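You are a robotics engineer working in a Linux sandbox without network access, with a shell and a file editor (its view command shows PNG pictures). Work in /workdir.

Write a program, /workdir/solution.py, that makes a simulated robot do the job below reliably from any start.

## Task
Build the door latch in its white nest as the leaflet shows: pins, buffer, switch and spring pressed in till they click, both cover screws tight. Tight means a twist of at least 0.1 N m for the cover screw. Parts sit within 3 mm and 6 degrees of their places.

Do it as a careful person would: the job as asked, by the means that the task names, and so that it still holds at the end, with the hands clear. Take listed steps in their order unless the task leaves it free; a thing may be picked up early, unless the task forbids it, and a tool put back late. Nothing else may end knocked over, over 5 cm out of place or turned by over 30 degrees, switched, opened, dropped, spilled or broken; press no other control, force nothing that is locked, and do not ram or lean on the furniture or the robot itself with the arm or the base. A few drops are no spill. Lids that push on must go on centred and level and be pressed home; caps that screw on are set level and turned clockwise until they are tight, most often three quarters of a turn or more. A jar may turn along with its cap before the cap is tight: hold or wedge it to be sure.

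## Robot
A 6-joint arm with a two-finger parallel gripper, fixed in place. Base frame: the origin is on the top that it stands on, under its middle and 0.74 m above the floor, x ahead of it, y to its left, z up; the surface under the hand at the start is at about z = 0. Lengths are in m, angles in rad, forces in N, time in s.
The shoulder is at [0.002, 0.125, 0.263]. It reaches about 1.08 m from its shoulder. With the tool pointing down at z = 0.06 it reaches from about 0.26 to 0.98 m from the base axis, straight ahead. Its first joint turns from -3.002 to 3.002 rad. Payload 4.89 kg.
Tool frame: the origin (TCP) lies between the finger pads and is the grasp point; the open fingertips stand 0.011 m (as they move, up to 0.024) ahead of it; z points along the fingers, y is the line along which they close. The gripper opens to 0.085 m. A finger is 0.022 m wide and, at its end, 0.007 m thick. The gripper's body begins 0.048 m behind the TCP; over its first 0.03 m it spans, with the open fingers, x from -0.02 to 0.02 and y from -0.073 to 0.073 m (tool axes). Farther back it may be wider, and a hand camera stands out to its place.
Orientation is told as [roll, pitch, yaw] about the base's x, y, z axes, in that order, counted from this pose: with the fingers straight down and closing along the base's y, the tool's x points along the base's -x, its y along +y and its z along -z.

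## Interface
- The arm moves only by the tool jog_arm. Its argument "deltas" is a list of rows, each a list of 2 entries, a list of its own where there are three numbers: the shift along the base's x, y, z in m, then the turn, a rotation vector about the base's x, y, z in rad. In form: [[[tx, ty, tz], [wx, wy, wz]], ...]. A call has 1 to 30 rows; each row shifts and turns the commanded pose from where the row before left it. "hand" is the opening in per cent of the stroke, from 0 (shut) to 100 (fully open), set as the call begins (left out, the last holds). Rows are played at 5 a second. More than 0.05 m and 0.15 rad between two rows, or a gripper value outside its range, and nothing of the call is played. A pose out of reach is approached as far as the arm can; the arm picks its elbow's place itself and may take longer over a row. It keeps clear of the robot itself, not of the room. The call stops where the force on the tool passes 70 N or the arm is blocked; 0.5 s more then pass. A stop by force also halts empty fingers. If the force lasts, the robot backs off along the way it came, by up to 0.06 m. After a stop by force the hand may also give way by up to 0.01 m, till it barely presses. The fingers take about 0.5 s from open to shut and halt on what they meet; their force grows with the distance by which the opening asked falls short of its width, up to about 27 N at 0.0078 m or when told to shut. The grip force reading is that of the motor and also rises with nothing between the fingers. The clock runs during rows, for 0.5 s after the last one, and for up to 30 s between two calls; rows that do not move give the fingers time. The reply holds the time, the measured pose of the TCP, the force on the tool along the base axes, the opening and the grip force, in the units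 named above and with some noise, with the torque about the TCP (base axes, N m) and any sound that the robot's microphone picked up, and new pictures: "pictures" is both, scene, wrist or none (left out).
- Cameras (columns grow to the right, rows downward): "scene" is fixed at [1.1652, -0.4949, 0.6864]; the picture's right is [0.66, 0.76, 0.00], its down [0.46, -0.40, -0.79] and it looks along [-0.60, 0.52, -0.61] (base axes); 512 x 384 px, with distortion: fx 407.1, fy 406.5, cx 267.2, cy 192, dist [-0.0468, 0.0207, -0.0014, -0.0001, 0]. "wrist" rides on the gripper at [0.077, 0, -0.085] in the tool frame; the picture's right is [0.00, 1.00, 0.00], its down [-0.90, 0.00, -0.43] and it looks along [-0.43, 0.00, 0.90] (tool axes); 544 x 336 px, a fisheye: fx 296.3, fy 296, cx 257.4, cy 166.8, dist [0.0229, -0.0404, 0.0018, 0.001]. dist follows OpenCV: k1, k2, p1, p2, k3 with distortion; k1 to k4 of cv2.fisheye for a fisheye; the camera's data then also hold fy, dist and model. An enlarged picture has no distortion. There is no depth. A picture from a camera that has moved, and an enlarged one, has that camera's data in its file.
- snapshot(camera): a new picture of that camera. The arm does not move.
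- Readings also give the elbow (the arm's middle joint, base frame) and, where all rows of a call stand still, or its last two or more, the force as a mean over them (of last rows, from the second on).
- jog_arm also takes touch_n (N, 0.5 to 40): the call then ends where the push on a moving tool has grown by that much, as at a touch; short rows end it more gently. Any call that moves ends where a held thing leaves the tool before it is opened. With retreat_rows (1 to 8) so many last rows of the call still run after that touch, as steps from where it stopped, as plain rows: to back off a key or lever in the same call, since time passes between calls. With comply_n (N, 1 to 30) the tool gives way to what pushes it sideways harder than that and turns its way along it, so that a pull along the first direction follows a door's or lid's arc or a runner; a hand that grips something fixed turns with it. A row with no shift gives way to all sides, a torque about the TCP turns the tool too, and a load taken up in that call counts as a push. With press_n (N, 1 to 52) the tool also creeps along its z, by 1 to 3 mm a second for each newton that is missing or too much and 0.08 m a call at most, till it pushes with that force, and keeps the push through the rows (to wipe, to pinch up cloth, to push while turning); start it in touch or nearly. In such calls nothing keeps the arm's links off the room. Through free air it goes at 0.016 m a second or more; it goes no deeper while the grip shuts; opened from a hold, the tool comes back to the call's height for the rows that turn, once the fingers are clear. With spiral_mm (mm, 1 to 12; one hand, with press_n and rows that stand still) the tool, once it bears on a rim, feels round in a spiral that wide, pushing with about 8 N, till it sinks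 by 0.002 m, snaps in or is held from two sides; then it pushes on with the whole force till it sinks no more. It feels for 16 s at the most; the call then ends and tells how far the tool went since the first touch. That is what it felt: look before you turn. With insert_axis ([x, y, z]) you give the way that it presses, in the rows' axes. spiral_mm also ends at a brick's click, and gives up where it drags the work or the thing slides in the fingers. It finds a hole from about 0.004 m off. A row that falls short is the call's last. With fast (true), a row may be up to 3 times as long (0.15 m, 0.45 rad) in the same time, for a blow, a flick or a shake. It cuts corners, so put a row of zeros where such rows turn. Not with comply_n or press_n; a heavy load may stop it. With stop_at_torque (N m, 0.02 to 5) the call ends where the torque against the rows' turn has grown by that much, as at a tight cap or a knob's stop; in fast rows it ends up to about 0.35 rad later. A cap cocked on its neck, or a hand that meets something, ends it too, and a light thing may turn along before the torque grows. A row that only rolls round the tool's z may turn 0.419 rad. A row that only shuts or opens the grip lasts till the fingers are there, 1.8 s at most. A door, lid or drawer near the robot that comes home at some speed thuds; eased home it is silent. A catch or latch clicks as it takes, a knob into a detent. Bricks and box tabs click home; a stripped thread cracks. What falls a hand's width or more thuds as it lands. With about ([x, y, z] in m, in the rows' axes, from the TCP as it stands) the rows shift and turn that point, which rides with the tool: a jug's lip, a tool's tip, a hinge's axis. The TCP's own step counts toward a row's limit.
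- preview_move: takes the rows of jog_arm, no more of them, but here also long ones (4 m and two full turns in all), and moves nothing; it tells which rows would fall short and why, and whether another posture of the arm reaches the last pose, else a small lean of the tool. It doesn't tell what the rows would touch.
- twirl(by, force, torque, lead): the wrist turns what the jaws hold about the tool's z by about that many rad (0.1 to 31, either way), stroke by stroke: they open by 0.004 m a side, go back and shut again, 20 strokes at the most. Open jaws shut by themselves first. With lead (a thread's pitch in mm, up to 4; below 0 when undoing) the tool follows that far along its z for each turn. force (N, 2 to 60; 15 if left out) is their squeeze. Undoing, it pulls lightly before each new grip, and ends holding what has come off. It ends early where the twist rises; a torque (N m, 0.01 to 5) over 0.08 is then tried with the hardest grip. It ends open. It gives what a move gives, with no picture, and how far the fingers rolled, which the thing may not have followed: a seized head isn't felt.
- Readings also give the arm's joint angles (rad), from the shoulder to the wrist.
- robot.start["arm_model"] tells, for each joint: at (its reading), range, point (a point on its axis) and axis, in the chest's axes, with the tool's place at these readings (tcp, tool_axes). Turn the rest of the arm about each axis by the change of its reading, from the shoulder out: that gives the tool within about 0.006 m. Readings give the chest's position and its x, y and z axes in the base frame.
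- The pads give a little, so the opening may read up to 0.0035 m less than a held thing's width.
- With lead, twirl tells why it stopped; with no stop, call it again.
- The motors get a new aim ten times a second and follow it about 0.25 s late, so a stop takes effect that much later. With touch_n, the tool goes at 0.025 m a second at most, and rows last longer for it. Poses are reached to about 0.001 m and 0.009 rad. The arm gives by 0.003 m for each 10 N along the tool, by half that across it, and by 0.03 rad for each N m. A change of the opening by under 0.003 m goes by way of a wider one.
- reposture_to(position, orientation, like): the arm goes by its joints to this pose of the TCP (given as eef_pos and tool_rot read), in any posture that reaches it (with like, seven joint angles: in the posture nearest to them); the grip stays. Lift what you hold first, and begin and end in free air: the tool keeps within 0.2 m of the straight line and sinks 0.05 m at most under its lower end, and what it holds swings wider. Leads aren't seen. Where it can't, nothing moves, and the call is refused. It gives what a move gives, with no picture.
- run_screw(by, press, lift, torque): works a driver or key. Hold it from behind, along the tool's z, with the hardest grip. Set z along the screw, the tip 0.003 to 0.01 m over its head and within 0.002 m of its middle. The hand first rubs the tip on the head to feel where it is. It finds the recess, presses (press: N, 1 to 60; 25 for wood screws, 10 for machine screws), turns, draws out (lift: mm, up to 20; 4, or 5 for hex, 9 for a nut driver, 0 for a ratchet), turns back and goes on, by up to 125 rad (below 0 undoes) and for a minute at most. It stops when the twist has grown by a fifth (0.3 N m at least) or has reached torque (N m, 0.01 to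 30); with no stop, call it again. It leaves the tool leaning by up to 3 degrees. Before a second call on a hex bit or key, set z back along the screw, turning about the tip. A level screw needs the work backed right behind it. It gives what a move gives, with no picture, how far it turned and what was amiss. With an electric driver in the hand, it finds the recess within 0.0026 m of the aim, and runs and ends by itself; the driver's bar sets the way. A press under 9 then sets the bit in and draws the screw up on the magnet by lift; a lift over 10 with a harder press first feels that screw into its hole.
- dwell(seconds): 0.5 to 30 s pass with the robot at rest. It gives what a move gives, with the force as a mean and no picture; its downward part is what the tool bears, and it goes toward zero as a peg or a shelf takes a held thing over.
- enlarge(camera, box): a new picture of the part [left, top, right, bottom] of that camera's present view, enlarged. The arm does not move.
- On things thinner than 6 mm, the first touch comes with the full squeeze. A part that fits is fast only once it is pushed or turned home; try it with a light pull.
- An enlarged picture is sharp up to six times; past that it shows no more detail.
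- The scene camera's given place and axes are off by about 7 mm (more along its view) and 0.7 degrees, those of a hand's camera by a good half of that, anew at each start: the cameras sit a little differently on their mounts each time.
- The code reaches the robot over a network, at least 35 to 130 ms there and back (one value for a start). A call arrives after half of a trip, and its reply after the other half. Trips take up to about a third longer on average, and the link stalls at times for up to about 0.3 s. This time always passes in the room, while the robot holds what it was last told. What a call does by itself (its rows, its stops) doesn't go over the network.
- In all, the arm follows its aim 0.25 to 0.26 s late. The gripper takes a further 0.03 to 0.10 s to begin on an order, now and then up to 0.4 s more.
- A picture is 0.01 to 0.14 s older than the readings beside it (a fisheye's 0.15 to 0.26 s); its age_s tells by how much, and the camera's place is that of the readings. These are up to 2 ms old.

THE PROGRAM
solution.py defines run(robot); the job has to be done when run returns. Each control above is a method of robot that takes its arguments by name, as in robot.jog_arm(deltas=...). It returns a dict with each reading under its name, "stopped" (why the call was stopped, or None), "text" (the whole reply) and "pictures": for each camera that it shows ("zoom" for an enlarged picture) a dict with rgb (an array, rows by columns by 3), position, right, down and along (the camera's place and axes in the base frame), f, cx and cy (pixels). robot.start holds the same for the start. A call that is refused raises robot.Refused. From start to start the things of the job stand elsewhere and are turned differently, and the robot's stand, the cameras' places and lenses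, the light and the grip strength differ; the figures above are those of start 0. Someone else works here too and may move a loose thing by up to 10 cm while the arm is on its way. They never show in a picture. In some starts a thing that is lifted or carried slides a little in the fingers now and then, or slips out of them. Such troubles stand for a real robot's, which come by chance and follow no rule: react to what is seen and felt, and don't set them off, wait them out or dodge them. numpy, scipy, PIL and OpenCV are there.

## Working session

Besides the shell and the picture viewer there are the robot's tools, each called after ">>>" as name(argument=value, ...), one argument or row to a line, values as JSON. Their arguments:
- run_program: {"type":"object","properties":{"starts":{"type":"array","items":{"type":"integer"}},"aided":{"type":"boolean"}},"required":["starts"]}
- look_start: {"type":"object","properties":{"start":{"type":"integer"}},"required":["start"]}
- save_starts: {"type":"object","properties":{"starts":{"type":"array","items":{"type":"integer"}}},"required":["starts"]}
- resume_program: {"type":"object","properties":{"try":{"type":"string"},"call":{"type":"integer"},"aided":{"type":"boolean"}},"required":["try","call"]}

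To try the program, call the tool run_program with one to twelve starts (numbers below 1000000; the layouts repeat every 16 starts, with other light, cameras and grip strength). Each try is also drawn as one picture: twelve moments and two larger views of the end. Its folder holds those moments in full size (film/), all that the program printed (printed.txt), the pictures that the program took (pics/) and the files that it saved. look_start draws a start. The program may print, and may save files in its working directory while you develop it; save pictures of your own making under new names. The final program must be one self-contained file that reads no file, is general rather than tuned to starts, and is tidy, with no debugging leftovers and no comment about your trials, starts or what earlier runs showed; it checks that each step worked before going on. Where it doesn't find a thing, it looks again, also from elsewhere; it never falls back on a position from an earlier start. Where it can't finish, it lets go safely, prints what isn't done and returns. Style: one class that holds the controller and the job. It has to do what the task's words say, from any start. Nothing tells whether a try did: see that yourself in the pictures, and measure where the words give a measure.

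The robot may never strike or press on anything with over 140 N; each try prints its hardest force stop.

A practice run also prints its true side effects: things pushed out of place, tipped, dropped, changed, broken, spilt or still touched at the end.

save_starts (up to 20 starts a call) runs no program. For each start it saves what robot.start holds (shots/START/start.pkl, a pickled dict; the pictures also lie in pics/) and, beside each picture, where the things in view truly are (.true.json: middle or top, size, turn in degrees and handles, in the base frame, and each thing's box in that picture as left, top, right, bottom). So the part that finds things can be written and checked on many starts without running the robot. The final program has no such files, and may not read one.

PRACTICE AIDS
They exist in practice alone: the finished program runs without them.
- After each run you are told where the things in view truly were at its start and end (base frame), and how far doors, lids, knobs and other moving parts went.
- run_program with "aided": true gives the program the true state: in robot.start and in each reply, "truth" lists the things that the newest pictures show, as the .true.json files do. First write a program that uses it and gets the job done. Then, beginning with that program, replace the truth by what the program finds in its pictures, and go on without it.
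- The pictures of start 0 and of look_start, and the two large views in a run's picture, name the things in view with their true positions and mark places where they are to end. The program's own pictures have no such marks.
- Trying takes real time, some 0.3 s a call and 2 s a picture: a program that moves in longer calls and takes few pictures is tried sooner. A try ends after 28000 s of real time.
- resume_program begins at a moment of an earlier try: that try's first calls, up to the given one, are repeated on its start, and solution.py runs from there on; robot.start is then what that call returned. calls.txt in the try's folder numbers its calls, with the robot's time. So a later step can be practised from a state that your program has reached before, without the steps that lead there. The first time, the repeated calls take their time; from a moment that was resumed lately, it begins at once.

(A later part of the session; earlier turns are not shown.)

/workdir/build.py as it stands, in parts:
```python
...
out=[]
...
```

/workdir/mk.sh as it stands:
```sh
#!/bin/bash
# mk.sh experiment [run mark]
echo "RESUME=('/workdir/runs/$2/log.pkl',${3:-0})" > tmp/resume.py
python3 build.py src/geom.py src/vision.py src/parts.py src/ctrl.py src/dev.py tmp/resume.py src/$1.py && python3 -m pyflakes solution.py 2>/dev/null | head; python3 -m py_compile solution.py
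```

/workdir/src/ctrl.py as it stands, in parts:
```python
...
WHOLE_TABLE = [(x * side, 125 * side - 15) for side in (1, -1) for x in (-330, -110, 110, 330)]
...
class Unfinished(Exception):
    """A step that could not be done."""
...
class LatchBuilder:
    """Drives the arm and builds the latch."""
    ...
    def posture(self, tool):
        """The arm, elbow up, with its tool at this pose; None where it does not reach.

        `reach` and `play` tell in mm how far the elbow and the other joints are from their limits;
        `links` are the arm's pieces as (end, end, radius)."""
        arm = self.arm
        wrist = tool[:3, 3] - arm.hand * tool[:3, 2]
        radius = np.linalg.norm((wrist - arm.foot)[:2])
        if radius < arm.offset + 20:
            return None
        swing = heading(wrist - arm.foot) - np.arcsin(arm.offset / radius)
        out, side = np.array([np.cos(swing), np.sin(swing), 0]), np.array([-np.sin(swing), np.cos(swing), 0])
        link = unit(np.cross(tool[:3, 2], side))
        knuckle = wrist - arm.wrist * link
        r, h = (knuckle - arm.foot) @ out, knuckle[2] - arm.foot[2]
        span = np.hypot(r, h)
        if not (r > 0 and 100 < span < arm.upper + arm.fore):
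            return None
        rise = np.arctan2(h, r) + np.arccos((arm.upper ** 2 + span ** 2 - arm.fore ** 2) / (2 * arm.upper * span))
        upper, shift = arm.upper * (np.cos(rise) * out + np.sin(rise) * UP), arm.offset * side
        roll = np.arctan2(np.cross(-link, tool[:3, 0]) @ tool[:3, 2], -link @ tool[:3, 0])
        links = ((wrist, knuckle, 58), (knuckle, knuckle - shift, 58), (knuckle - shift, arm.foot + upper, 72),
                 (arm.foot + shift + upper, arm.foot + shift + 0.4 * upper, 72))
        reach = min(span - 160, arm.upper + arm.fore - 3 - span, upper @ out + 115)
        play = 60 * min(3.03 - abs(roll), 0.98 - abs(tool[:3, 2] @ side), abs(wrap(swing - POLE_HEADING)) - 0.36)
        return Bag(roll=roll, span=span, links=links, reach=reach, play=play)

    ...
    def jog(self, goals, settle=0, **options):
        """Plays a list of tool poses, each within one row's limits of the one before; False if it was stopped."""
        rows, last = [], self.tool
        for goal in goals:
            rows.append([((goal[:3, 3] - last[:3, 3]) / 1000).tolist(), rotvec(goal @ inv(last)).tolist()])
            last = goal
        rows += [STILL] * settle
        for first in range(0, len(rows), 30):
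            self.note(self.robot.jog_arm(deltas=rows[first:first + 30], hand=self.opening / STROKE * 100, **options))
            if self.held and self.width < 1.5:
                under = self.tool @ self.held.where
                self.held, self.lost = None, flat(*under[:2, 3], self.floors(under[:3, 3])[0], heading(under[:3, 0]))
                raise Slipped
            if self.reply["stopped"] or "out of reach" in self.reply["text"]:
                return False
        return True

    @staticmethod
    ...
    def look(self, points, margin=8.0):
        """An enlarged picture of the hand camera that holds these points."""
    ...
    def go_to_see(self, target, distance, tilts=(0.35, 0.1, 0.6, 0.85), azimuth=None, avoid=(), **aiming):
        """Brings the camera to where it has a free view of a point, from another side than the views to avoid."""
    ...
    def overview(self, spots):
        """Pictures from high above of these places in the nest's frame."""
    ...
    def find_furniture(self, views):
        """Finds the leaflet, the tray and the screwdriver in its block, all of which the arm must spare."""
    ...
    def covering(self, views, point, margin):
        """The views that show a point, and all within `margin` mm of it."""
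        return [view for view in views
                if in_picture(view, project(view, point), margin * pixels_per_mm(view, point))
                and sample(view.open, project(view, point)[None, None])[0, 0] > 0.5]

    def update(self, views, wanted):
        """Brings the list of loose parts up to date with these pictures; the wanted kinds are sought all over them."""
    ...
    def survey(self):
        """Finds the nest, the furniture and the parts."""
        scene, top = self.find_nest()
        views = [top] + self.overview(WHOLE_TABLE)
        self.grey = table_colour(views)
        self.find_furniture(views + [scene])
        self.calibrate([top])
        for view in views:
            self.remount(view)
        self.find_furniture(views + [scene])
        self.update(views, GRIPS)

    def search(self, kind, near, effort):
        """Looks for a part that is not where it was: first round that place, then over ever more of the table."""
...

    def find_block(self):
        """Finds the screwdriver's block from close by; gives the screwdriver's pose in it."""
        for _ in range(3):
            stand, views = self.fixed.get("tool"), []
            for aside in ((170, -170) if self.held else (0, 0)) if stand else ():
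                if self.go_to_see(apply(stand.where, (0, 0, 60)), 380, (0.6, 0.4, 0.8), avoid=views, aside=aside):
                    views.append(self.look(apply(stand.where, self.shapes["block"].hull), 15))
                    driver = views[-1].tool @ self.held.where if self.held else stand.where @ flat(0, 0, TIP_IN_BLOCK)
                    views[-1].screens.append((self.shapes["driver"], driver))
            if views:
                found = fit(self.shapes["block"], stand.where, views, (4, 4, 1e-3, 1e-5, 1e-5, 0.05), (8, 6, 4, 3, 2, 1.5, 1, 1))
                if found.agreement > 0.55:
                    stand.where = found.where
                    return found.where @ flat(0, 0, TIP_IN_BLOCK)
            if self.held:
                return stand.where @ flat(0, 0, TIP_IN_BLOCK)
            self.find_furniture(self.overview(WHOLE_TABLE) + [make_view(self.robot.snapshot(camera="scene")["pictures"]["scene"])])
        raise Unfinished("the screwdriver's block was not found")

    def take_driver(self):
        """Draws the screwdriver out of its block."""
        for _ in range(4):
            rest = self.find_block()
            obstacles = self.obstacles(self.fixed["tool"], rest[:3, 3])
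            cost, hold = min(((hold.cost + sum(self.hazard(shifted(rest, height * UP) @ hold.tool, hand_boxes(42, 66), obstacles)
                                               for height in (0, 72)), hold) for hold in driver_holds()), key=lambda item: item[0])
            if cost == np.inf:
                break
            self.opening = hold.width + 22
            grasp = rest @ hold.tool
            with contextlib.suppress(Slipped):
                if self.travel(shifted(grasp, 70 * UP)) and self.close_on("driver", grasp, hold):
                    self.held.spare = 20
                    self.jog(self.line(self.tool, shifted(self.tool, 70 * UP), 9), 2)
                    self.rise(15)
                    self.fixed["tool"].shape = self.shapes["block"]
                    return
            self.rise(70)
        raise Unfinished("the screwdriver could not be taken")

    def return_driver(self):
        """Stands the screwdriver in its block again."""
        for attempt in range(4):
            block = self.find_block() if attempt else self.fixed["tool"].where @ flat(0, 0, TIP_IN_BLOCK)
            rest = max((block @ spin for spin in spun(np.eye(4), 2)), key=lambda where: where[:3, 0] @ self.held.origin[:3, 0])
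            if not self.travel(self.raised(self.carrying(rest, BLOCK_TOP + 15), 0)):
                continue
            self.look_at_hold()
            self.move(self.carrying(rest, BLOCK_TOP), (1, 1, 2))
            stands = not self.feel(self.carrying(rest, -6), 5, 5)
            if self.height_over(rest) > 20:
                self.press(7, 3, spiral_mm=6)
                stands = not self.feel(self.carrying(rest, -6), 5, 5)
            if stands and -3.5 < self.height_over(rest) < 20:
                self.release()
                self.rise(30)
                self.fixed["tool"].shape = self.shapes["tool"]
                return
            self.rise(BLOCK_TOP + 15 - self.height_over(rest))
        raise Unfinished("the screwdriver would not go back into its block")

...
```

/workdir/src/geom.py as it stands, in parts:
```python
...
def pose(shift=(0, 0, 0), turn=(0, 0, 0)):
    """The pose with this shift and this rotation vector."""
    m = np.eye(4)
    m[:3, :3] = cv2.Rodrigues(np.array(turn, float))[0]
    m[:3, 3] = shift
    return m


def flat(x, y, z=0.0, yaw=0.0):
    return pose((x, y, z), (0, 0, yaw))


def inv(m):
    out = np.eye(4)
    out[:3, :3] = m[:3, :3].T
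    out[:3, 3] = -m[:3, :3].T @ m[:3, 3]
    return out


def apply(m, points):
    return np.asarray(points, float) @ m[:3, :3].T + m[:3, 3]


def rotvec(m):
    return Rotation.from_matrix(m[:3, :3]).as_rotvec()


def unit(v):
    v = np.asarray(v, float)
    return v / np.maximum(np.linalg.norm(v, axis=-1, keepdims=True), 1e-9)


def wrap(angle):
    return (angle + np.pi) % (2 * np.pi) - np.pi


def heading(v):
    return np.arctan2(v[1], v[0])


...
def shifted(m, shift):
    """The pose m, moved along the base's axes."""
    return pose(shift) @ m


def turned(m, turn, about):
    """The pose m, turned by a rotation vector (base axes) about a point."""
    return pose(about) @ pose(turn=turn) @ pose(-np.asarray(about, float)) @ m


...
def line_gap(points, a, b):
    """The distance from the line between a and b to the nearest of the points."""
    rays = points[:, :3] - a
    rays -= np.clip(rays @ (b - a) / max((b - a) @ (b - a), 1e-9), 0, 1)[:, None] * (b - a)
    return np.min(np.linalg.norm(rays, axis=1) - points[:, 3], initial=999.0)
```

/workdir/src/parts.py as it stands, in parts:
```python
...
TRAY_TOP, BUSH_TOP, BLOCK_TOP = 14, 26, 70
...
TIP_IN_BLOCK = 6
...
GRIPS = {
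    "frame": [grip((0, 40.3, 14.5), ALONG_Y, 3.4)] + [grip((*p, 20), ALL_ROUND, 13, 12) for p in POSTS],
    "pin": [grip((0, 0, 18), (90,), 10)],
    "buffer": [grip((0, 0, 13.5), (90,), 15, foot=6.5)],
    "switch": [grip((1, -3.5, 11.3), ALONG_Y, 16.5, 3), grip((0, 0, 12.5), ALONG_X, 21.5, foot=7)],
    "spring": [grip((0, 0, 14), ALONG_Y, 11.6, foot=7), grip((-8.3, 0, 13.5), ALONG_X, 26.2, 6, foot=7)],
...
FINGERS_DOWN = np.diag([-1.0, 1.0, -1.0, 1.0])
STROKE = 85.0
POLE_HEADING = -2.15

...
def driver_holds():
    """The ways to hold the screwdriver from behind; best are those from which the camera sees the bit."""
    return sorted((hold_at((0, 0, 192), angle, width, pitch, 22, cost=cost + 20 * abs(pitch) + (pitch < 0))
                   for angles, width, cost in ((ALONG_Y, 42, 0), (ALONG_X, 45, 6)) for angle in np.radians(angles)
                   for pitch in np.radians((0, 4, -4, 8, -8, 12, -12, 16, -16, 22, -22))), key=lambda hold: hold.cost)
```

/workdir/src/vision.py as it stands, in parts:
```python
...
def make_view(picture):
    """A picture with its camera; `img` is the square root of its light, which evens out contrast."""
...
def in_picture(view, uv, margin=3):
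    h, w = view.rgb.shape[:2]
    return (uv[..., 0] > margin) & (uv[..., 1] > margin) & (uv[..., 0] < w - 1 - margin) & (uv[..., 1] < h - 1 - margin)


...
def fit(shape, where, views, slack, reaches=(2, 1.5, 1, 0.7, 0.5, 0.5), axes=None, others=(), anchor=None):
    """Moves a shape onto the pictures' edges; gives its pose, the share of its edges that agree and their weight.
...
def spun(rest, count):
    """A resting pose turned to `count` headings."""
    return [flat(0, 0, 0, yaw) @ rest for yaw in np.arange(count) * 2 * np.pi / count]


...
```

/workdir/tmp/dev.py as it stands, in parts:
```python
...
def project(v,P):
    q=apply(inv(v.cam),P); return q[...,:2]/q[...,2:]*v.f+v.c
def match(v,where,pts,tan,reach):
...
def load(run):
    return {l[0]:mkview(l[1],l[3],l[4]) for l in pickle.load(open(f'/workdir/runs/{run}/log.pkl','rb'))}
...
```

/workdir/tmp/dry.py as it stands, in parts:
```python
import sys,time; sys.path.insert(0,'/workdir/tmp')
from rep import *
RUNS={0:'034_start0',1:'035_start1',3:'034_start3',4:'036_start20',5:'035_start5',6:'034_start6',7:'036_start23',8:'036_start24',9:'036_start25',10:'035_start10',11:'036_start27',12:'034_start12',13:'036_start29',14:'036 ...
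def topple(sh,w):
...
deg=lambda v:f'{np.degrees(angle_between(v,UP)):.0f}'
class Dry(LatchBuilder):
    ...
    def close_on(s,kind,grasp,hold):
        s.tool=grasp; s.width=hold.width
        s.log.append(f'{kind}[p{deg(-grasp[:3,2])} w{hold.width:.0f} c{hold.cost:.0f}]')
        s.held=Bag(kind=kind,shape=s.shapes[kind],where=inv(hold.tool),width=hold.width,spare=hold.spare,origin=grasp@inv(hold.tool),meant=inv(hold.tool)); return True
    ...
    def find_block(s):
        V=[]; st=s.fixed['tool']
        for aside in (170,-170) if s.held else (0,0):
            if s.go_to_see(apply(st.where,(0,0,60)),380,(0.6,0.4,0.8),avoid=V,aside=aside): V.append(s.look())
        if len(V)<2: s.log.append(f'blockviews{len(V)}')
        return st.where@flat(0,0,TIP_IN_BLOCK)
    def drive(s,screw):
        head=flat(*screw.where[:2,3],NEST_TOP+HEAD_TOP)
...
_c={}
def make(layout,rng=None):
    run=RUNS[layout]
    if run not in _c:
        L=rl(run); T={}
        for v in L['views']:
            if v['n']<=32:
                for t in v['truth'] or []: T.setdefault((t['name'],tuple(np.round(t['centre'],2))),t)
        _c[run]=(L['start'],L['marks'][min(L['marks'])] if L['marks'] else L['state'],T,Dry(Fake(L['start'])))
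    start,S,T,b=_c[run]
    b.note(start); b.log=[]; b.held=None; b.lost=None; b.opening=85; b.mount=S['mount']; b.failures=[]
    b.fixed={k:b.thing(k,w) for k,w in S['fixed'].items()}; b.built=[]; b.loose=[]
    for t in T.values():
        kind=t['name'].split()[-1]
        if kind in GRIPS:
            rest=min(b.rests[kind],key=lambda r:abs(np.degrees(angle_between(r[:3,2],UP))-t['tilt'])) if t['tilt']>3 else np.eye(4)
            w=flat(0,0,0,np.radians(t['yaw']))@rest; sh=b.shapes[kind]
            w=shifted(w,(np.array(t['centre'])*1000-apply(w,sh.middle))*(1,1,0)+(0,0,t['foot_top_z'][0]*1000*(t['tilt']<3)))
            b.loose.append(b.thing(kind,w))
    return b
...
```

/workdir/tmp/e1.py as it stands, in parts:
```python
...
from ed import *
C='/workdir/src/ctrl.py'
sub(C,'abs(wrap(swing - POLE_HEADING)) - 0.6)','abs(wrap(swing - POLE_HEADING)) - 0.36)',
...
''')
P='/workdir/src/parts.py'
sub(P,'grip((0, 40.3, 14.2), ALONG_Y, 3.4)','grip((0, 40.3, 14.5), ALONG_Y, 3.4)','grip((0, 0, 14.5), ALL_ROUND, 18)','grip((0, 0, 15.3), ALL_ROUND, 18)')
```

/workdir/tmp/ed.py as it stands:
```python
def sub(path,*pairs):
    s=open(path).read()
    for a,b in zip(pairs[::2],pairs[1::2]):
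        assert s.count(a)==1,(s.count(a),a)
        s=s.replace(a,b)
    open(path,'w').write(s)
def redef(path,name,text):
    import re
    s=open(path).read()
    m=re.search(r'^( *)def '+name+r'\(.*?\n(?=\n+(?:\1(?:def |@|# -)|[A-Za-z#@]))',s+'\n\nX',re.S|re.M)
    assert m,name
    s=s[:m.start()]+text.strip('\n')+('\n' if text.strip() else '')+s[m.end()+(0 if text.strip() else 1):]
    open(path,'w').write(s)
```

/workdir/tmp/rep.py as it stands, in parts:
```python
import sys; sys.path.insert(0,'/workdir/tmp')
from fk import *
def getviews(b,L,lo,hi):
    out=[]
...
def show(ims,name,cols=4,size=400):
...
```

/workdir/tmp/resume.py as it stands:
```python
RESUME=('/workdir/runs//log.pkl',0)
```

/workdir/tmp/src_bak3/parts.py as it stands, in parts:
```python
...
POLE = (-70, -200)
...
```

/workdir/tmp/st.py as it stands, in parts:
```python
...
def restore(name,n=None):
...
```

```bash
cd /workdir; cat > src/x_i.py <<'E'
def run(robot):
    b=LatchBuilder(robot); out=[]
    foot=b.arm.foot*(1,1,0)
    for z in (60,200,280,350):
        for r in (160,200,240,280,330,400,600):
            for sign in (-1,1):
                if sign>0 and r>330: continue
                hs=0.6+sign*np.arange(28)*(0.115 if sign<0 else 0.08)
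                goals=[shifted(flat(0,0,0,h)@pose((r,0,z))@FINGERS_DOWN,foot) for h in hs]
                rows,last=[],b.tool
                for g in goals:
                    rows.append([((g[:3,3]-last[:3,3])/1000).tolist(),rotvec(g@inv(last)).tolist()]); last=g
                try: t=robot.preview_move(deltas=rows)['text']
                except robot.Refused as e: t='REF '+str(e)
                out.append((z,r,sign,goals,t))
    pickle.dump(out,open('prev.pkl','wb'))
    for o in out[:3]: print(o[:3],o[4][:500])
E
./mk.sh x_i
```

```text
(no output)
```

>>> run_program(
  starts=[8],
  aided=true,
)

```text
start 8: the program ran to its end; ended at 5 s after 48 calls; force stops 0; side effects: none; picture: runs/037_start8/film.png
truly, at the start (base frame, m): latch frame middle [0.348, -0.62, 0.012], turned 105.0 degrees; latch claw middle [0.161, -0.954, 0.008], turned 105.0 degrees; latch pawl middle [0.213, -0.801, 0.008], turned 175.0 degrees; release lever middle [0.311, -0.835, 0.01], turned 11.0 degrees; latch cover middle [0.136, -0.496, 0.009], turned 42.0 degrees; pivot pin middle [0.412, -0.465, 0.015], turned 10.0 degrees; pivot pin middle [0.366, -0.389, 0.015], turned -6.0 degrees; rubber buffer middle [0.186, -0.357, 0.009], turned -160.0 degrees; micro switch middle [0.454, -0.525, 0.008], turned -12.0 degrees; pawl spring middle [0.344, -0.495, 0.007], turned -155.0 degrees; cover screw middle [0.297, -0.229, 0.008], turned -15.0 degrees; cover screw middle [0.382, -0.499, 0.008], turned -35.0 degrees; electric cross screwdriver middle [0.08, -0.318, 0.159], turned 68.0 degrees; way bar (green end pushed in: it drives in; red: o middle [0.084, -0.32, 0.109], slid to 0.005 (shut -0.005, open 0.005); electric cross screwdriver shaft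 middle [0.079, -0.318, 0.055], turned to -0.0 degrees (shut 0.0, open 360.0)
truly, at the end (base frame, m): latch frame middle [0.348, -0.62, 0.012], turned 105.0 degrees; latch claw middle [0.161, -0.954, 0.008], turned 105.0 degrees; latch pawl middle [0.213, -0.801, 0.008], turned 175.0 degrees; release lever middle [0.311, -0.835, 0.01], turned 11.0 degrees; latch cover middle [0.136, -0.496, 0.009], turned 42.0 degrees; pivot pin middle [0.412, -0.465, 0.015], turned 10.0 degrees; pivot pin middle [0.366, -0.389, 0.015], turned -6.0 degrees; rubber buffer middle [0.186, -0.357, 0.009], turned -160.0 degrees; micro switch middle [0.454, -0.525, 0.008], turned -12.0 degrees; pawl spring middle [0.344, -0.495, 0.007], turned -155.0 degrees; cover screw middle [0.297, -0.229, 0.008], turned -15.0 degrees; cover screw middle [0.382, -0.499, 0.008], turned -35.0 degrees; electric cross screwdriver middle [0.08, -0.318, 0.159], turned 68.0 degrees; way bar (green end pushed in: it drives in; red: o middle [0.084, -0.32, 0.109], slid to 0.005 (shut -0.005, open 0.005); electric cross screwdriver shaft middle [0.079, -0.318, 0.055], turned to -0.0 degrees (shut 0.0, open 360.0)
truly, parts that move: way bar (green end pushed in: it drives in; red: o slides from -5 (shut) to 5 (open) mm: 5 at the start, 5 to 5 on the way, 5 at the end; electric cross screwdriver shaft turns from 0 (shut) to 360 (open) degrees: -0 at the start, -0 to -0 on the way, -0 at the end
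(60, 160, -1) would fall short: row 1, 2, 3, 4, 5, 6, 7, 8, 9, 10, 11, 12, 13, 14, 15, 16, 17, 18, 19, 20, 21, 22, 23, 24, 25, 26, 27, 28 (row 1: the arm would meet the robot's body; short by 0.235 m and 0.209 rad; no clear posture reaches the last pose from here)
(60, 160, 1) would fall short: row 1, 2, 3, 4, 5, 6, 7, 8, 9, 10, 11, 12, 13, 14, 15, 16, 17, 18, 19, 20, 21, 22, 23, 24, 25, 26, 27, 28 (row 1: the arm would meet the robot's body; short by 0.235 m and 0.209 rad; no clear posture reaches the last pose from here)
(60, 200, -1) would fall short: row 1, 2, 3, 4, 5, 6, 7, 8, 9, 10, 11, 12, 13, 14, 15, 16, 17, 18, 19, 20, 21, 22, 23, 24, 25, 26, 27, 28 (row 1: the arm would meet the robot's body; short by 0.229 m and 0.192 rad; no clear posture reaches the last pose from here)
```

```bash
cd /workdir; cat > tmp/u9.py <<'E'
import sys,re; sys.path.insert(0,'/workdir/tmp')
from dry import *
b=make(8)
P=pickle.load(open('runs/037_start8/prev.pkl','rb'))
for z,r,sign,goals,t in P:
    m=re.search(r'short: row ([\d, ]+)\((.*)',t)
    bad=[int(x) for x in m.group(1).replace(',',' ').split()] if m else []
    st=''.join('X' if k+1 in bad else '.' for k in range(28))
    mine=''.join((lambda a:'n' if a is None else 'r' if a.reach<0 else 'p' if a.play<0 else '.')(b.posture(g)) for g in goals)
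    print(z,r,sign,st,mine,m and m.group(2)[:60])
print([t for t in rl('036_start24')['views'][3]['truth'] if 'driver' in t['name']][:1])
E
python3 tmp/u9.py
```

```text
60 160 -1 XXXXXXXXXXXXXXXXXXXXXXXXXXXX nnnnnnnnnnnnnnnnnnnnnnnnnnnn row 1: the arm would meet the robot's body; short by 0.235 m
60 160 1 XXXXXXXXXXXXXXXXXXXXXXXXXXXX nnnnnnnnnnnnnnnnnnnnnnnnnnnn row 1: the arm would meet the robot's body; short by 0.235 m
60 200 -1 XXXXXXXXXXXXXXXXXXXXXXXXXXXX nnnnnnnnnnnnnnnnnnnnnnnnnnnn row 1: the arm would meet the robot's body; short by 0.229 m
60 200 1 XXXXXXXXXXXXXXXXXXXXXXXXXXXX nnnnnnnnnnnnnnnnnnnnnnnnnnnn row 1: the arm would meet the robot's body; short by 0.229 m
60 240 -1 XXXXXXXXXXXXXXXXXXXXXXXXXXXX rrrrrrrrrrrrrrrrrrrrrrrrrrrr row 1: the arm would meet the robot's body; short by 0.217 m
60 240 1 XXXXXXXXXXXXXXXXXXXXXXXXXXXX rrrrrrrrrrrrrrrrrrrrrrrrrrrr row 1: the arm would meet the robot's body; short by 0.217 m
60 280 -1 XXXXXXXXXXXXXXXXXXXXXXXXXXXX rrrrrrrrrrrrrrrrrrrrrrrrrrrr row 1: the arm would meet the robot's body; short by 0.191 m
60 280 1 XXXXXXXXXXXXXXXXXXXXXXXXXXXX rrrrrrrrrrrrrrrrrrrrrrrrrrrr row 1: the arm would meet the robot's body; short by 0.191 m
60 330 -1 ..................XXXXXXXXXX ..................pppppp.... row 19: the arm would meet the robot's body; short by 0.012 
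60 330 1 ............................ ............................ None
60 400 -1 ...................XXXXXXXXX ..................ppppppp... row 20: the arm would meet the robot's body; short by 0.011 
60 600 -1 .....................XXXXXXX ...................ppppppp.. row 22: the arm would meet the robot's body; short by 0.035 
200 160 -1 XXXXXXXXXXXXXXXXXXXXXXXXXXXX nnnnnnnnnnnnnnnnnnnnnnnnnnnn row 1: the arm would meet the robot's body; short by 0.207 m
200 160 1 XXXXXXXXXXXXXXXXXXXXXXXXXXXX nnnnnnnnnnnnnnnnnnnnnnnnnnnn row 1: the arm would meet the robot's body; short by 0.207 m
200 200 -1 XXXXXXXXXXXXXXXXXXXXXXXXXXXX rrrrrrrrrrrrrrrrrrrrrrrrrrrr row 1: the arm would meet the robot's body; short by 0.191 m
200 200 1 XXXXXXXXXXXXXXXXXXXXXXXXXXXX rrrrrrrrrrrrrrrrrrrrrrrrrrrr row 1: the arm would meet the robot's body; short by 0.191 m
200 240 -1 ......................XXXXXX rrrrrrrrrrrrrrrrrrrrrrrrrrrr row 23: the arm would meet the robot's body; short by 0.02 m
200 240 1 ......XXXXXXXXXXXXXXXXXXXXXX rrrrrrrrrrrrrrrrrrrrrrrrrrrr row 7: the arm would meet the robot's body; short by 0.003 m
200 280 -1 ...................XXXXXXXXX rrrrrrrrrrrrrrrrrrrrrrrrrrrr row 20: the arm would meet the robot's body; short by 0.015 
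200 280 1 ......XXXXXXXXXXXXXXXXXXXXXX rrrrrrrrrrrrrrrrrrrrrrrrrrrr row 7: the arm would meet the robot's body; short by 0.009 m
200 330 -1 ...................XXXXXXXXX rrrrrrrrrrrrrrrrrrrrrrpp.... row 20: the arm would meet the robot's body; short by 0.038 
200 330 1 ...........XXXXXXXXXXXXXXXXX rrrrrrrrrrrrrrrrrrrrr....... row 12: the arm would meet the robot's body; short by 0.026 
200 400 -1 ...................XXXXXXXXX ..................ppppppp... row 20: the arm would meet the robot's body; short by 0.03 m
200 600 -1 ....................XXXXXXXX ...................ppppppp.. row 21: the arm would meet the robot's body; short by 0.02 m
280 160 -1 XXXXXXXXXXXXXXXXXXXXXXXXXXXX nnnnnnnnnnnnnnnnnnnnnnnnnnnn row 1: the arm would meet the robot's body; short by 0.177 m
280 160 1 XXXXXXXXXXXXXXXXXXXXXXXXXXXX nnnnnnnnnnnnnnnnnnnnnnnnnnnn row 1: the arm would meet the robot's body; short by 0.177 m
280 200 -1 XXXX.................XXXXXXX rrrrrrrrrrrrrrrrrrrrrrrrrrrr row 1: the arm would meet the robot's body; short by 0.148 m
280 200 1 XXXXXXXXXXXXXXXXXXXXXXXXXXXX rrrrrrrrrrrrrrrrrrrrrrrrrrrr row 1: the arm would meet the robot's body; short by 0.148 m
280 240 -1 ......................XXXXXX rrrrrrrrrrrrrrrrrrrrrrrrrrrr row 23: the arm would meet the robot's body; short by 0.02 m
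280 240 1 .......XXXXXXXXXXXXXXXXXXXXX rrrrrrrrrrrrrrrrrrrrrrrrrrrr row 8: the arm would meet the robot's body; short by 0.021 m
280 280 -1 ...................XXXXXXXXX rrrrrrrrrrrrrrrrrrrrrrrrrrrr row 20: the arm would meet the robot's body; short by 0.017 
280 280 1 ......XXXXXXXXXXXXXXXXXXXXXX rrrrrrrrrrrrrrrrrrrrrrrrrrrr row 7: the arm would meet the robot's body; short by 0.023 m
280 330 -1 ...................XXXXXXXXX rrrrrrrrrrrrrrrrrrrrrrrrrrrr row 20: the arm would meet the robot's body; short by 0.037 
280 330 1 ......XXXXXXXXXXXXXXXXXXXXXX rrrrrrrrrrrrrrrrrrrrrrrrrrrr row 7: the arm would meet the robot's body; short by 0.027 m
280 400 -1 ...................XXXXXXXXX ..................ppppppp... row 20: the arm would meet the robot's body; short by 0.034 
280 600 -1 ....................XXXXXXXX ...................ppppppp.. row 21: the arm would meet the robot's body; short by 0.009 
350 160 -1 XXX....................XXXXX nnnnnnnnnnnnnnnnnnnnnnnnnnnn row 1: the arm would meet the robot's body; short by 0.113 m
350 160 1 XXXXXXXXXXXXXXXXXXXXXXXXXXXX nnnnnnnnnnnnnnnnnnnnnnnnnnnn row 1: the arm would meet the robot's body; short by 0.113 m
350 200 -1 .....................XXXXXXX rrrrrrrrrrrrrrrrrrrrrrrrrrrr row 22: the arm would meet the robot's body; short by 0.006 
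350 200 1 .........XXXXXXXXXXXXXXXXXXX rrrrrrrrrrrrrrrrrrrrrrrrrrrr row 10: the arm would meet the robot's body; short by 0.003 
350 240 -1 ......................XXXXXX rrrrrrrrrrrrrrrrrrrrrrrrrrrr row 23: the arm would meet the robot's body; short by 0.02 m
350 240 1 .......XXXXXXXXXXXXXXXXXXXXX rrrrrrrrrrrrrrrrrrrrrrrrrrrr row 8: the arm would meet the robot's body; short by 0.02 m 
350 280 -1 ...................XXXXXXXXX rrrrrrrrrrrrrrrrrrrrrrrrrrrr row 20: the arm would meet the robot's body; short by 0.017 
350 280 1 .....XXXXXXXXXXXXXXXXXXXXXXX rrrrrrrrrrrrrrrrrrrrrrrrrrrr row 6: the arm would meet the robot's body; short by 0.004 m
350 330 -1 ...................XXXXXXXXX rrrrrrrrrrrrrrrrrrrrrrrrrrrr row 20: the arm would meet the robot's body; short by 0.036 
350 330 1 .....XXXXXXXXXXXXXXXXXXXXXXX rrrrrrrrrrrrrrrrrrrrrrrrrrrr row 6: the arm would meet the robot's body; short by 0.011 m
350 400 -1 ...................XXXXXXXXX ..................ppppppp... row 20: the arm would meet the robot's body; short by 0.034 
350 600 -1 .....................XXXXXXX ...................ppppppp.. row 22: the arm would meet the robot's body; short by 0.051 
[{'name': 'electric cross screwdriver', 'centre': [0.081, -0.318, 0.159], 'size': [0.042, 0.042, 0.134], 'yaw': 68.0, 'tilt': 0, 'foot_top_z': [0.092, 0.226]}]
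```

```bash
cd /workdir; cat > tmp/u10.py <<'E'
import sys,re; sys.path.insert(0,'/workdir/tmp')
from dry import *
from scipy.optimize import least_squares
b=make(8)
P=pickle.load(open('runs/037_start8/prev.pkl','rb'))
D=[]
for z,r,sign,goals,t in P:
    m=re.search(r'\(row (\d+): .*short by ([\d.]+) m',t)
    if m and int(m.group(1))>1:
        k=int(m.group(1))-1; s=float(m.group(2))*1000; a,g=goals[k-1],goals[k]; f=1-s/np.linalg.norm((g-a)[:3,3])
        tool=shifted(turned(a,rotvec(g@inv(a))*f,a[:3,3]),(g-a)[:3,3]*f); p=b.posture(tool)
        if p: D.append((z,r,sign,p,heading(tool[:3,3]-b.arm.foot)-np.arcsin(b.arm.offset/r)))
def gaps(p,x):
    pole=np.array([(x[0],x[1],z,0) for z in range(100,900,5)])
    return [line_gap(pole,a,c) for a,c,_ in p.links]
def res(x):
    R=[x[2],x[2],x[3],x[4]]
    return [min(np.array(gaps(d[3],x))-R) for d in D]
for x0 in ([-110,-260,80,90,100],[-60,-230,80,90,100]):
    f=least_squares(res,x0,loss='soft_l1',f_scale=3); print(f.x.round(1),f.cost)
for d,e in zip(D,f.fun): print(d[:3],round(d[4],2),round(e,1),np.round(gaps(d[3],f.x)))
E
python3 tmp/u10.py
```

```text
[ -88.  -176.1   94.9   84.4  100. ] 413.22958455785954
[ -88.  -176.1   94.9   84.4  100. ] 413.22958441944104
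(60, 330, -1) -1.86 -1.9 [226.  93.  93. 256.]
(60, 400, -1) -1.9 -1.8 [225. 103.  83. 231.]
(60, 600, -1) -1.98 -15.7 [330. 271.  69. 199.]
(200, 240, -1) -2.44 3.3 [ 98. 127. 133. 344.]
(200, 240, 1) 0.48 4.2 [382. 323.  89. 223.]
(200, 280, -1) -2.03 -0.2 [187.  95.  95. 354.]
(200, 280, 1) 0.55 -7.1 [418. 370.  77. 208.]
(200, 330, -1) -1.89 -9.1 [219.  86.  86. 340.]
(200, 330, 1) 0.99 30.9 [443. 430. 115. 156.]
(200, 400, -1) -1.85 8.3 [236. 114.  93. 318.]
(200, 600, -1) -1.89 -0.0 [348. 283.  84. 226.]
(280, 240, -1) -2.44 3.3 [ 98. 127. 133. 355.]
(280, 240, 1) 0.48 3.1 [382. 323.  87. 221.]
(280, 280, -1) -2.03 0.4 [189.  95.  95. 369.]
(280, 280, 1) 0.5 -0.8 [420. 369.  84. 218.]
(280, 330, -1) -1.89 -9.7 [218.  85.  85. 356.]
(280, 330, 1) 0.58 -0.5 [466. 426.  84. 207.]
(280, 400, -1) -1.84 10.4 [238. 116.  95. 333.]
(280, 600, -1) -1.91 -3.9 [344. 281.  81. 234.]
(350, 200, -1) -2.52 11.2 [106. 174. 183. 365.]
(350, 200, 1) 0.58 -16.7 [335. 276.  68. 202.]
(350, 240, -1) -2.44 3.3 [ 98. 127. 133. 356.]
(350, 240, 1) 0.49 2.2 [382. 323.  87. 221.]
(350, 280, -1) -2.03 0.4 [189.  95.  95. 373.]
(350, 280, 1) 0.49 1.8 [420. 368.  86. 220.]
(350, 330, -1) -1.9 -10.3 [218.  85.  85. 362.]
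(350, 330, 1) 0.55 -5.5 [467. 425.  79. 209.]
(350, 400, -1) -1.84 10.4 [238. 116.  95. 341.]
(350, 600, -1) -1.96 -13.7 [335. 275.  71. 236.]
```

```bash
cd /workdir; cat > tmp/e2.py <<'E'
import sys; sys.path.insert(0,'/workdir/tmp')
from ed import *
C='/workdir/src/ctrl.py'
sub(C,'''        reach = min(span - 160, arm.upper + arm.fore - 3 - span, upper @ out + 115)
        play = 60 * min(3.03 - abs(roll), 0.98 - abs(tool[:3, 2] @ side), abs(wrap(swing - POLE_HEADING)) - 0.36)
''','''        to_pole = min(line_gap(POLE, a * (1, 1, 0), b * (1, 1, 0)) - thickness for a, b, thickness in links[1:3])
        reach = min(span - 160, arm.upper + arm.fore - 3 - span, upper @ out + 260, to_pole)
        play = 60 * min(3.03 - abs(roll), 0.98 - abs(tool[:3, 2] @ side), swing + 2.1)
''','''`reach` and `play` tell in mm how far the elbow and the other joints are from their limits;''',
'''`reach` and `play` tell in mm how far the arm's stretch and its other joints are from their limits;''')
sub('/workdir/src/parts.py','POLE_HEADING = -2.15','POLE = np.array([[-88.0, -176.0, 0.0, 25.0]])  # x, y, z and radius of the pole on the robot\'s stand')
E
python3 tmp/e2.py; cat > tmp/u11.py <<'E'
import sys; sys.path.insert(0,'/workdir/tmp')
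from dry import *
ims=[]
for lay,run in RUNS.items():
    b=make(lay); T=_c[run][2] if False else None
    import dry
    T=dry._c[run][2]
    d=[t for t in T.values() if t['name'].endswith('shaft')]
    w=b.fixed['tool'].where
    print(lay,w[:2,3].round(),round(np.degrees(heading(w[:3,0]))),d and (w[:2,3]-np.array(d[0]['pivot'][:2])*1000).round(),[t['yaw'] for t in T.values() if t['name'].endswith('driver')],'leaflet',b.fixed['leaflet'].where[:2,3].round(),[t['centre'] for t in T.values() if 'leaflet' in t['name']])
b,L=restore('036_start24',27)
V=getviews(b,L,0,19)
for v in V:
    im=v.rgb.copy()
    for k in ('tool',):
        t=b.fixed[k]; uv=project(v,apply(t.where,t.shape.points)); 
        for u in uv[in_picture(v,uv)]: cv2.circle(im,tuple(int(x) for x in u),1,(255,255,0),-1)
    ims.append(im)
show(ims,'tmp/a.png',5,310)
E
python3 tmp/u11.py
```

```text
0 [925. 269.] 164 [1. 1.] [-16.0] leaflet [640. 446.] [[0.64, 0.445, 0.133]]
1 [762. 292.] 22 [-0. -0.] [22.0] leaflet [499. 503.] [[0.499, 0.501, 0.133]]
3 [722. 414.] 162 [] [-18.0] leaflet [560. 603.] [[0.56, 0.601, 0.133]]
4 [958. 145.] 19 [ 1. -0.] [19.0] leaflet [673. 377.] [[0.673, 0.376, 0.133]]
5 [ 773. -417.] 161 [-0.  0.] [-18.0] leaflet [631.  19.] [[0.636, 0.011, 0.133]]
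6 [834. 350.] 172 [-1.  0.] [-8.0] leaflet [722. 518.] [[0.711, 0.513, 0.133]]
7 [931. 226.] 15 [-0.  0.] [15.0] leaflet [631. 449.] [[0.631, 0.447, 0.133]]
8 [ 109. -327.] 68 [ 29. -10.] [68.0] leaflet [-149. -592.] [[-0.136, -0.59, 0.133]]
9 [737. 389.] 171 [-4.  0.] [-8.0] leaflet [511. 602.] [[0.512, 0.6, 0.133]]
10 [243. 843.] 28 [ 0. -2.] [27.0] leaflet [-30. 827.] [[-0.029, 0.825, 0.133]]
11 [  10. -495.] 170 [ 25. -30.] [131.0] leaflet [ -98. -762.] [[-0.095, -0.759, 0.133]]
12 [799. 404.] 173 [0. 0.] [-7.0] leaflet [602. 615.] [[0.612, 0.612, 0.133]]
13 [752. 334.] 169 [ 1. -0.] [-11.0] leaflet [625. 622.] [[0.624, 0.62, 0.133]]
14 [926. 327.] 7 [] [7.0] leaflet [664. 496.] [[0.656, 0.496, 0.133]]
15 [869. 415.] 162 [-5. -4.] [-12.0] leaflet [537. 592.] [[0.535, 0.581, 0.133]]
```

View /workdir/tmp/a.png

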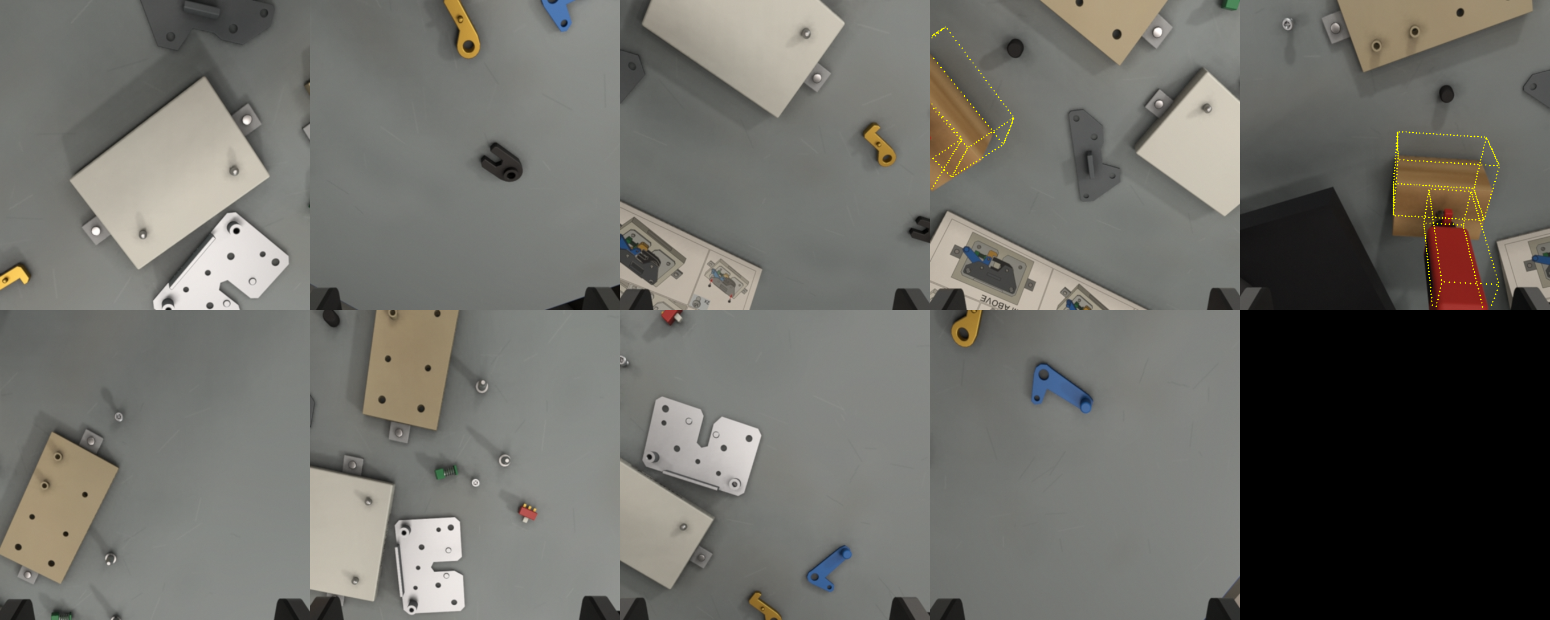

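```bash
cd /workdir; cat > tmp/e3.py <<'E'
import sys; sys.path.insert(0,'/workdir/tmp')
from ed import *
C='/workdir/src/ctrl.py'
redef(C,'find_block','''
    def fit_block(self, views, centre):
        """The best fit of the screwdriver's block near a point."""
        block, driver, fits = self.shapes["block"], self.shapes["driver"], []
        for _, where in match(block, spun(np.eye(4), 120)[:60], views, centre, 75, 2, BLOCK_TOP)[:4]:
            standing = views[-1].tool @ self.held.where if self.held else where @ flat(0, 0, TIP_IN_BLOCK)
            fits.append(fit(block, where, views, (4, 4, 1e-3, 1e-5, 1e-5, 0.05), (5, 4, 3, 2, 1.5, 1, 1),
                            others=[(driver, standing)]))
        return max(fits, key=lambda item: item.agreement)

    def find_block(self):
        """Finds the screwdriver's block from close by; True if it did."""
        for _ in range(1 if self.held else 3):
            stand, views = self.fixed.get("tool"), []
            for aside in ((170, -170) if self.held else (0, 0)) if stand else ():
                if self.go_to_see(apply(stand.where, (0, 0, 60)), 380, (0.6, 0.4, 0.8), avoid=views, aside=aside):
                    views.append(self.look(apply(stand.where, self.shapes["block"].hull), 40))
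            found = views and self.fit_block(views, stand.where[:3, 3])
            if found and found.agreement > 0.55:
                stand.where = found.where
                return True
            if not self.held:
                scene = make_view(self.robot.snapshot(camera="scene")["pictures"]["scene"])
                self.find_furniture(self.overview(WHOLE_TABLE) + [scene])
        return False
''')
sub(C,'''            rest = self.find_block()
            obstacles''','''            if not self.find_block():
                raise Unfinished("the screwdriver was not found")
            rest = self.fixed["tool"].where @ flat(0, 0, TIP_IN_BLOCK)
            obstacles''',
'''            block = self.find_block() if attempt else self.fixed["tool"].where @ flat(0, 0, TIP_IN_BLOCK)
''','''            if attempt:
                self.find_block()
            block = self.fixed["tool"].where @ flat(0, 0, TIP_IN_BLOCK)
''','''        self.find_furniture(views + [scene])
        self.update(views, GRIPS)''','''        self.find_furniture(views + [scene])
        self.find_block()
        self.update(views, GRIPS)''')
sub('/workdir/src/parts.py','(0, 4, -4, 8, -8, 12, -12, 16, -16, 22, -22)','range(-36, 37, 4)')
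sub('/workdir/tmp/dry.py','''        return st.where@flat(0,0,TIP_IN_BLOCK)
''','''        return True
''','''    for t in T.values():
        kind''','''    sh=[t for t in T.values() if t['name'].endswith('shaft')]; dr=[t for t in T.values() if t['name'].endswith('driver')]
    if sh: b.fixed['tool'].where=flat(*np.array(sh[0]['pivot'][:2])*1000,0,np.radians(dr[0]['yaw']))
    for t in T.values():
        kind''',"s.log.append(f'{kind}[p{deg(-grasp[:3,2])} w","s.log.append(f'{kind}[p{deg(-grasp[:3,2])}{\"+-\"[int(kind==\"driver\" and grasp[2,0]>0)]} w")
E
python3 tmp/e3.py; cat > tmp/u12.py <<'E'
import sys; sys.path.insert(0,'/workdir/tmp')
from rep import *
import time
rng=np.random.default_rng(0)
for run,lo,hi in (('036_start20',327,330),('036_start23',530,533),('036_start30',328,331),('036_start24',7,10),('036_start27',0,17)):
    b,L=restore(run,None); b.held=None
    V=getviews(b,L,lo,hi)
    T=[t for v in L['views'][:12] for t in v['truth'] if t['name'].endswith('shaft')]+[t for v in V for t in v.truth if t['name'].endswith('shaft')]
    p=np.array(T[0]['pivot'])*1000
    V=b.covering([setattr(v,'open',v.free) or v for v in V],np.r_[p[:2],70],-10)
    for k in range(3):
        t=time.time(); f=b.fit_block(V,np.r_[p[:2]+unit(rng.normal(size=2))*45,0]); print(run,len(V),(f.where[:2,3]-p[:2]).round(1),round(np.degrees(heading(f.where[:3,0]))),round(f.agreement,2),round(time.time()-t,1))
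E
export OMP_NUM_THREADS=1 OPENBLAS_NUM_THREADS=1; (python3 tmp/u12.py > tmp/o1.txt 2>&1 &) ; python3 tmp/dry.py 8,11,13,15,7; cat tmp/o1.txt
```

```text
8 12 frame[p0+ w3 c-0] pin[p0+ w10 c-0] pin[p0+ w10 c-0] buffer[p10+ w15 c3] switch[p0+ w22 c0] spring[p12+ w12 c2] claw[p20+ w18 c5] pawl[p0+ w22 c2] lever[p0+ w17 c4] cover[p0+ w6 c0] screw[p0+ w11 c-0] screw[p0+ w11 c-0] driver[p12+ w42 c5] span4.7 noway:drive span4.7 noway:return_driver LIMIT(-2,15) 16s
11 12 frame[p0+ w3 c-0] pin[p0+ w10 c-0] pin[p0+ w10 c-0] buffer[p0+ w15 c-0] switch[p0+ w22 c0] spring[p22+ w12 c4] claw[p0+ w18 c1] pawl[p0+ w22 c2] lever[p0+ w17 c3] cover[p0+ w6 c1] UNFINISHED the screw cannot be gripped where it lies 11s
13 12 frame[p0+ w3 c-0] pin[p0+ w10 c-0] pin[p0+ w10 c-0] buffer[p0+ w15 c-0] switch[p0+ w22 c0] spring[p45+ w12 c10] t90->90 spring[p60+ w12 c9] t12->12 spring[p12+ w12 c2] claw[p0+ w18 c1] pawl[p0+ w22 c2] lever[p0+ w17 c3] cover[p0+ w6 c-0] screw[p0+ w11 c-0] screw[p0+ w11 c-0] driver[p0+ w42 c0] span4.7 span4.7 12s
15 12 frame[p0+ w3 c-0] pin[p0+ w10 c-0] pin[p0+ w10 c-0] buffer[p0+ w15 c-0] switch[p0+ w22 c0] spring[p46+ w26 c15] claw[p0+ w18 c1] pawl[p0+ w22 c2] lever[p0+ w17 c3] cover[p0+ w6 c-0] screw[p0+ w11 c-0] screw[p0+ w11 c-0] driver[p12- w42 c4] span4.7 span4.7 10s
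7 12 frame[p20+ w3 c3] pin[p0+ w10 c-0] pin[p0+ w10 c-0] buffer[p0+ w15 c-0] switch[p0+ w22 c0] spring[p12+ w12 c3] claw[p0+ w18 c1] pawl[p0+ w22 c2] lever[p0+ w17 c4] cover[p0+ w6 c-0] screw[p10+ w11 c2] screw[p0+ w11 c0] driver[p8+ w42 c4] span4.7 span4.7 11s
036_start20 2 [-0.1  0.3] 19 0.81 0.4
036_start20 2 [-0.1  0.3] 19 0.81 0.4
036_start20 2 [-0.1  0.3] 19 0.81 0.4
036_start23 2 [-0.5 -0.3] 15 0.93 0.4
036_start23 2 [-0.5 -0.3] 15 0.93 0.4
036_start23 2 [-0.5 -0.3] 15 0.93 0.4
036_start30 2 [ 0.  -0.2] 7 0.97 0.4
036_start30 2 [ 0.  -0.2] 7 0.96 0.4
036_start30 2 [ 0.  -0.2] 7 0.97 0.4
036_start24 0 [-57.5 -32.1] 0 0.0 0.0
036_start24 0 [-78.2 -29.2] 0 0.0 0.0
036_start24 0 [-113.8  -53. ] 0 0.0 0.0
036_start27 1 [ 0.9 -0.1] 131 0.97 0.2
036_start27 1 [ 0.9 -0.2] 131 0.98 0.2
036_start27 1 [ 0.9 -0.2] 131 0.98 0.2
```

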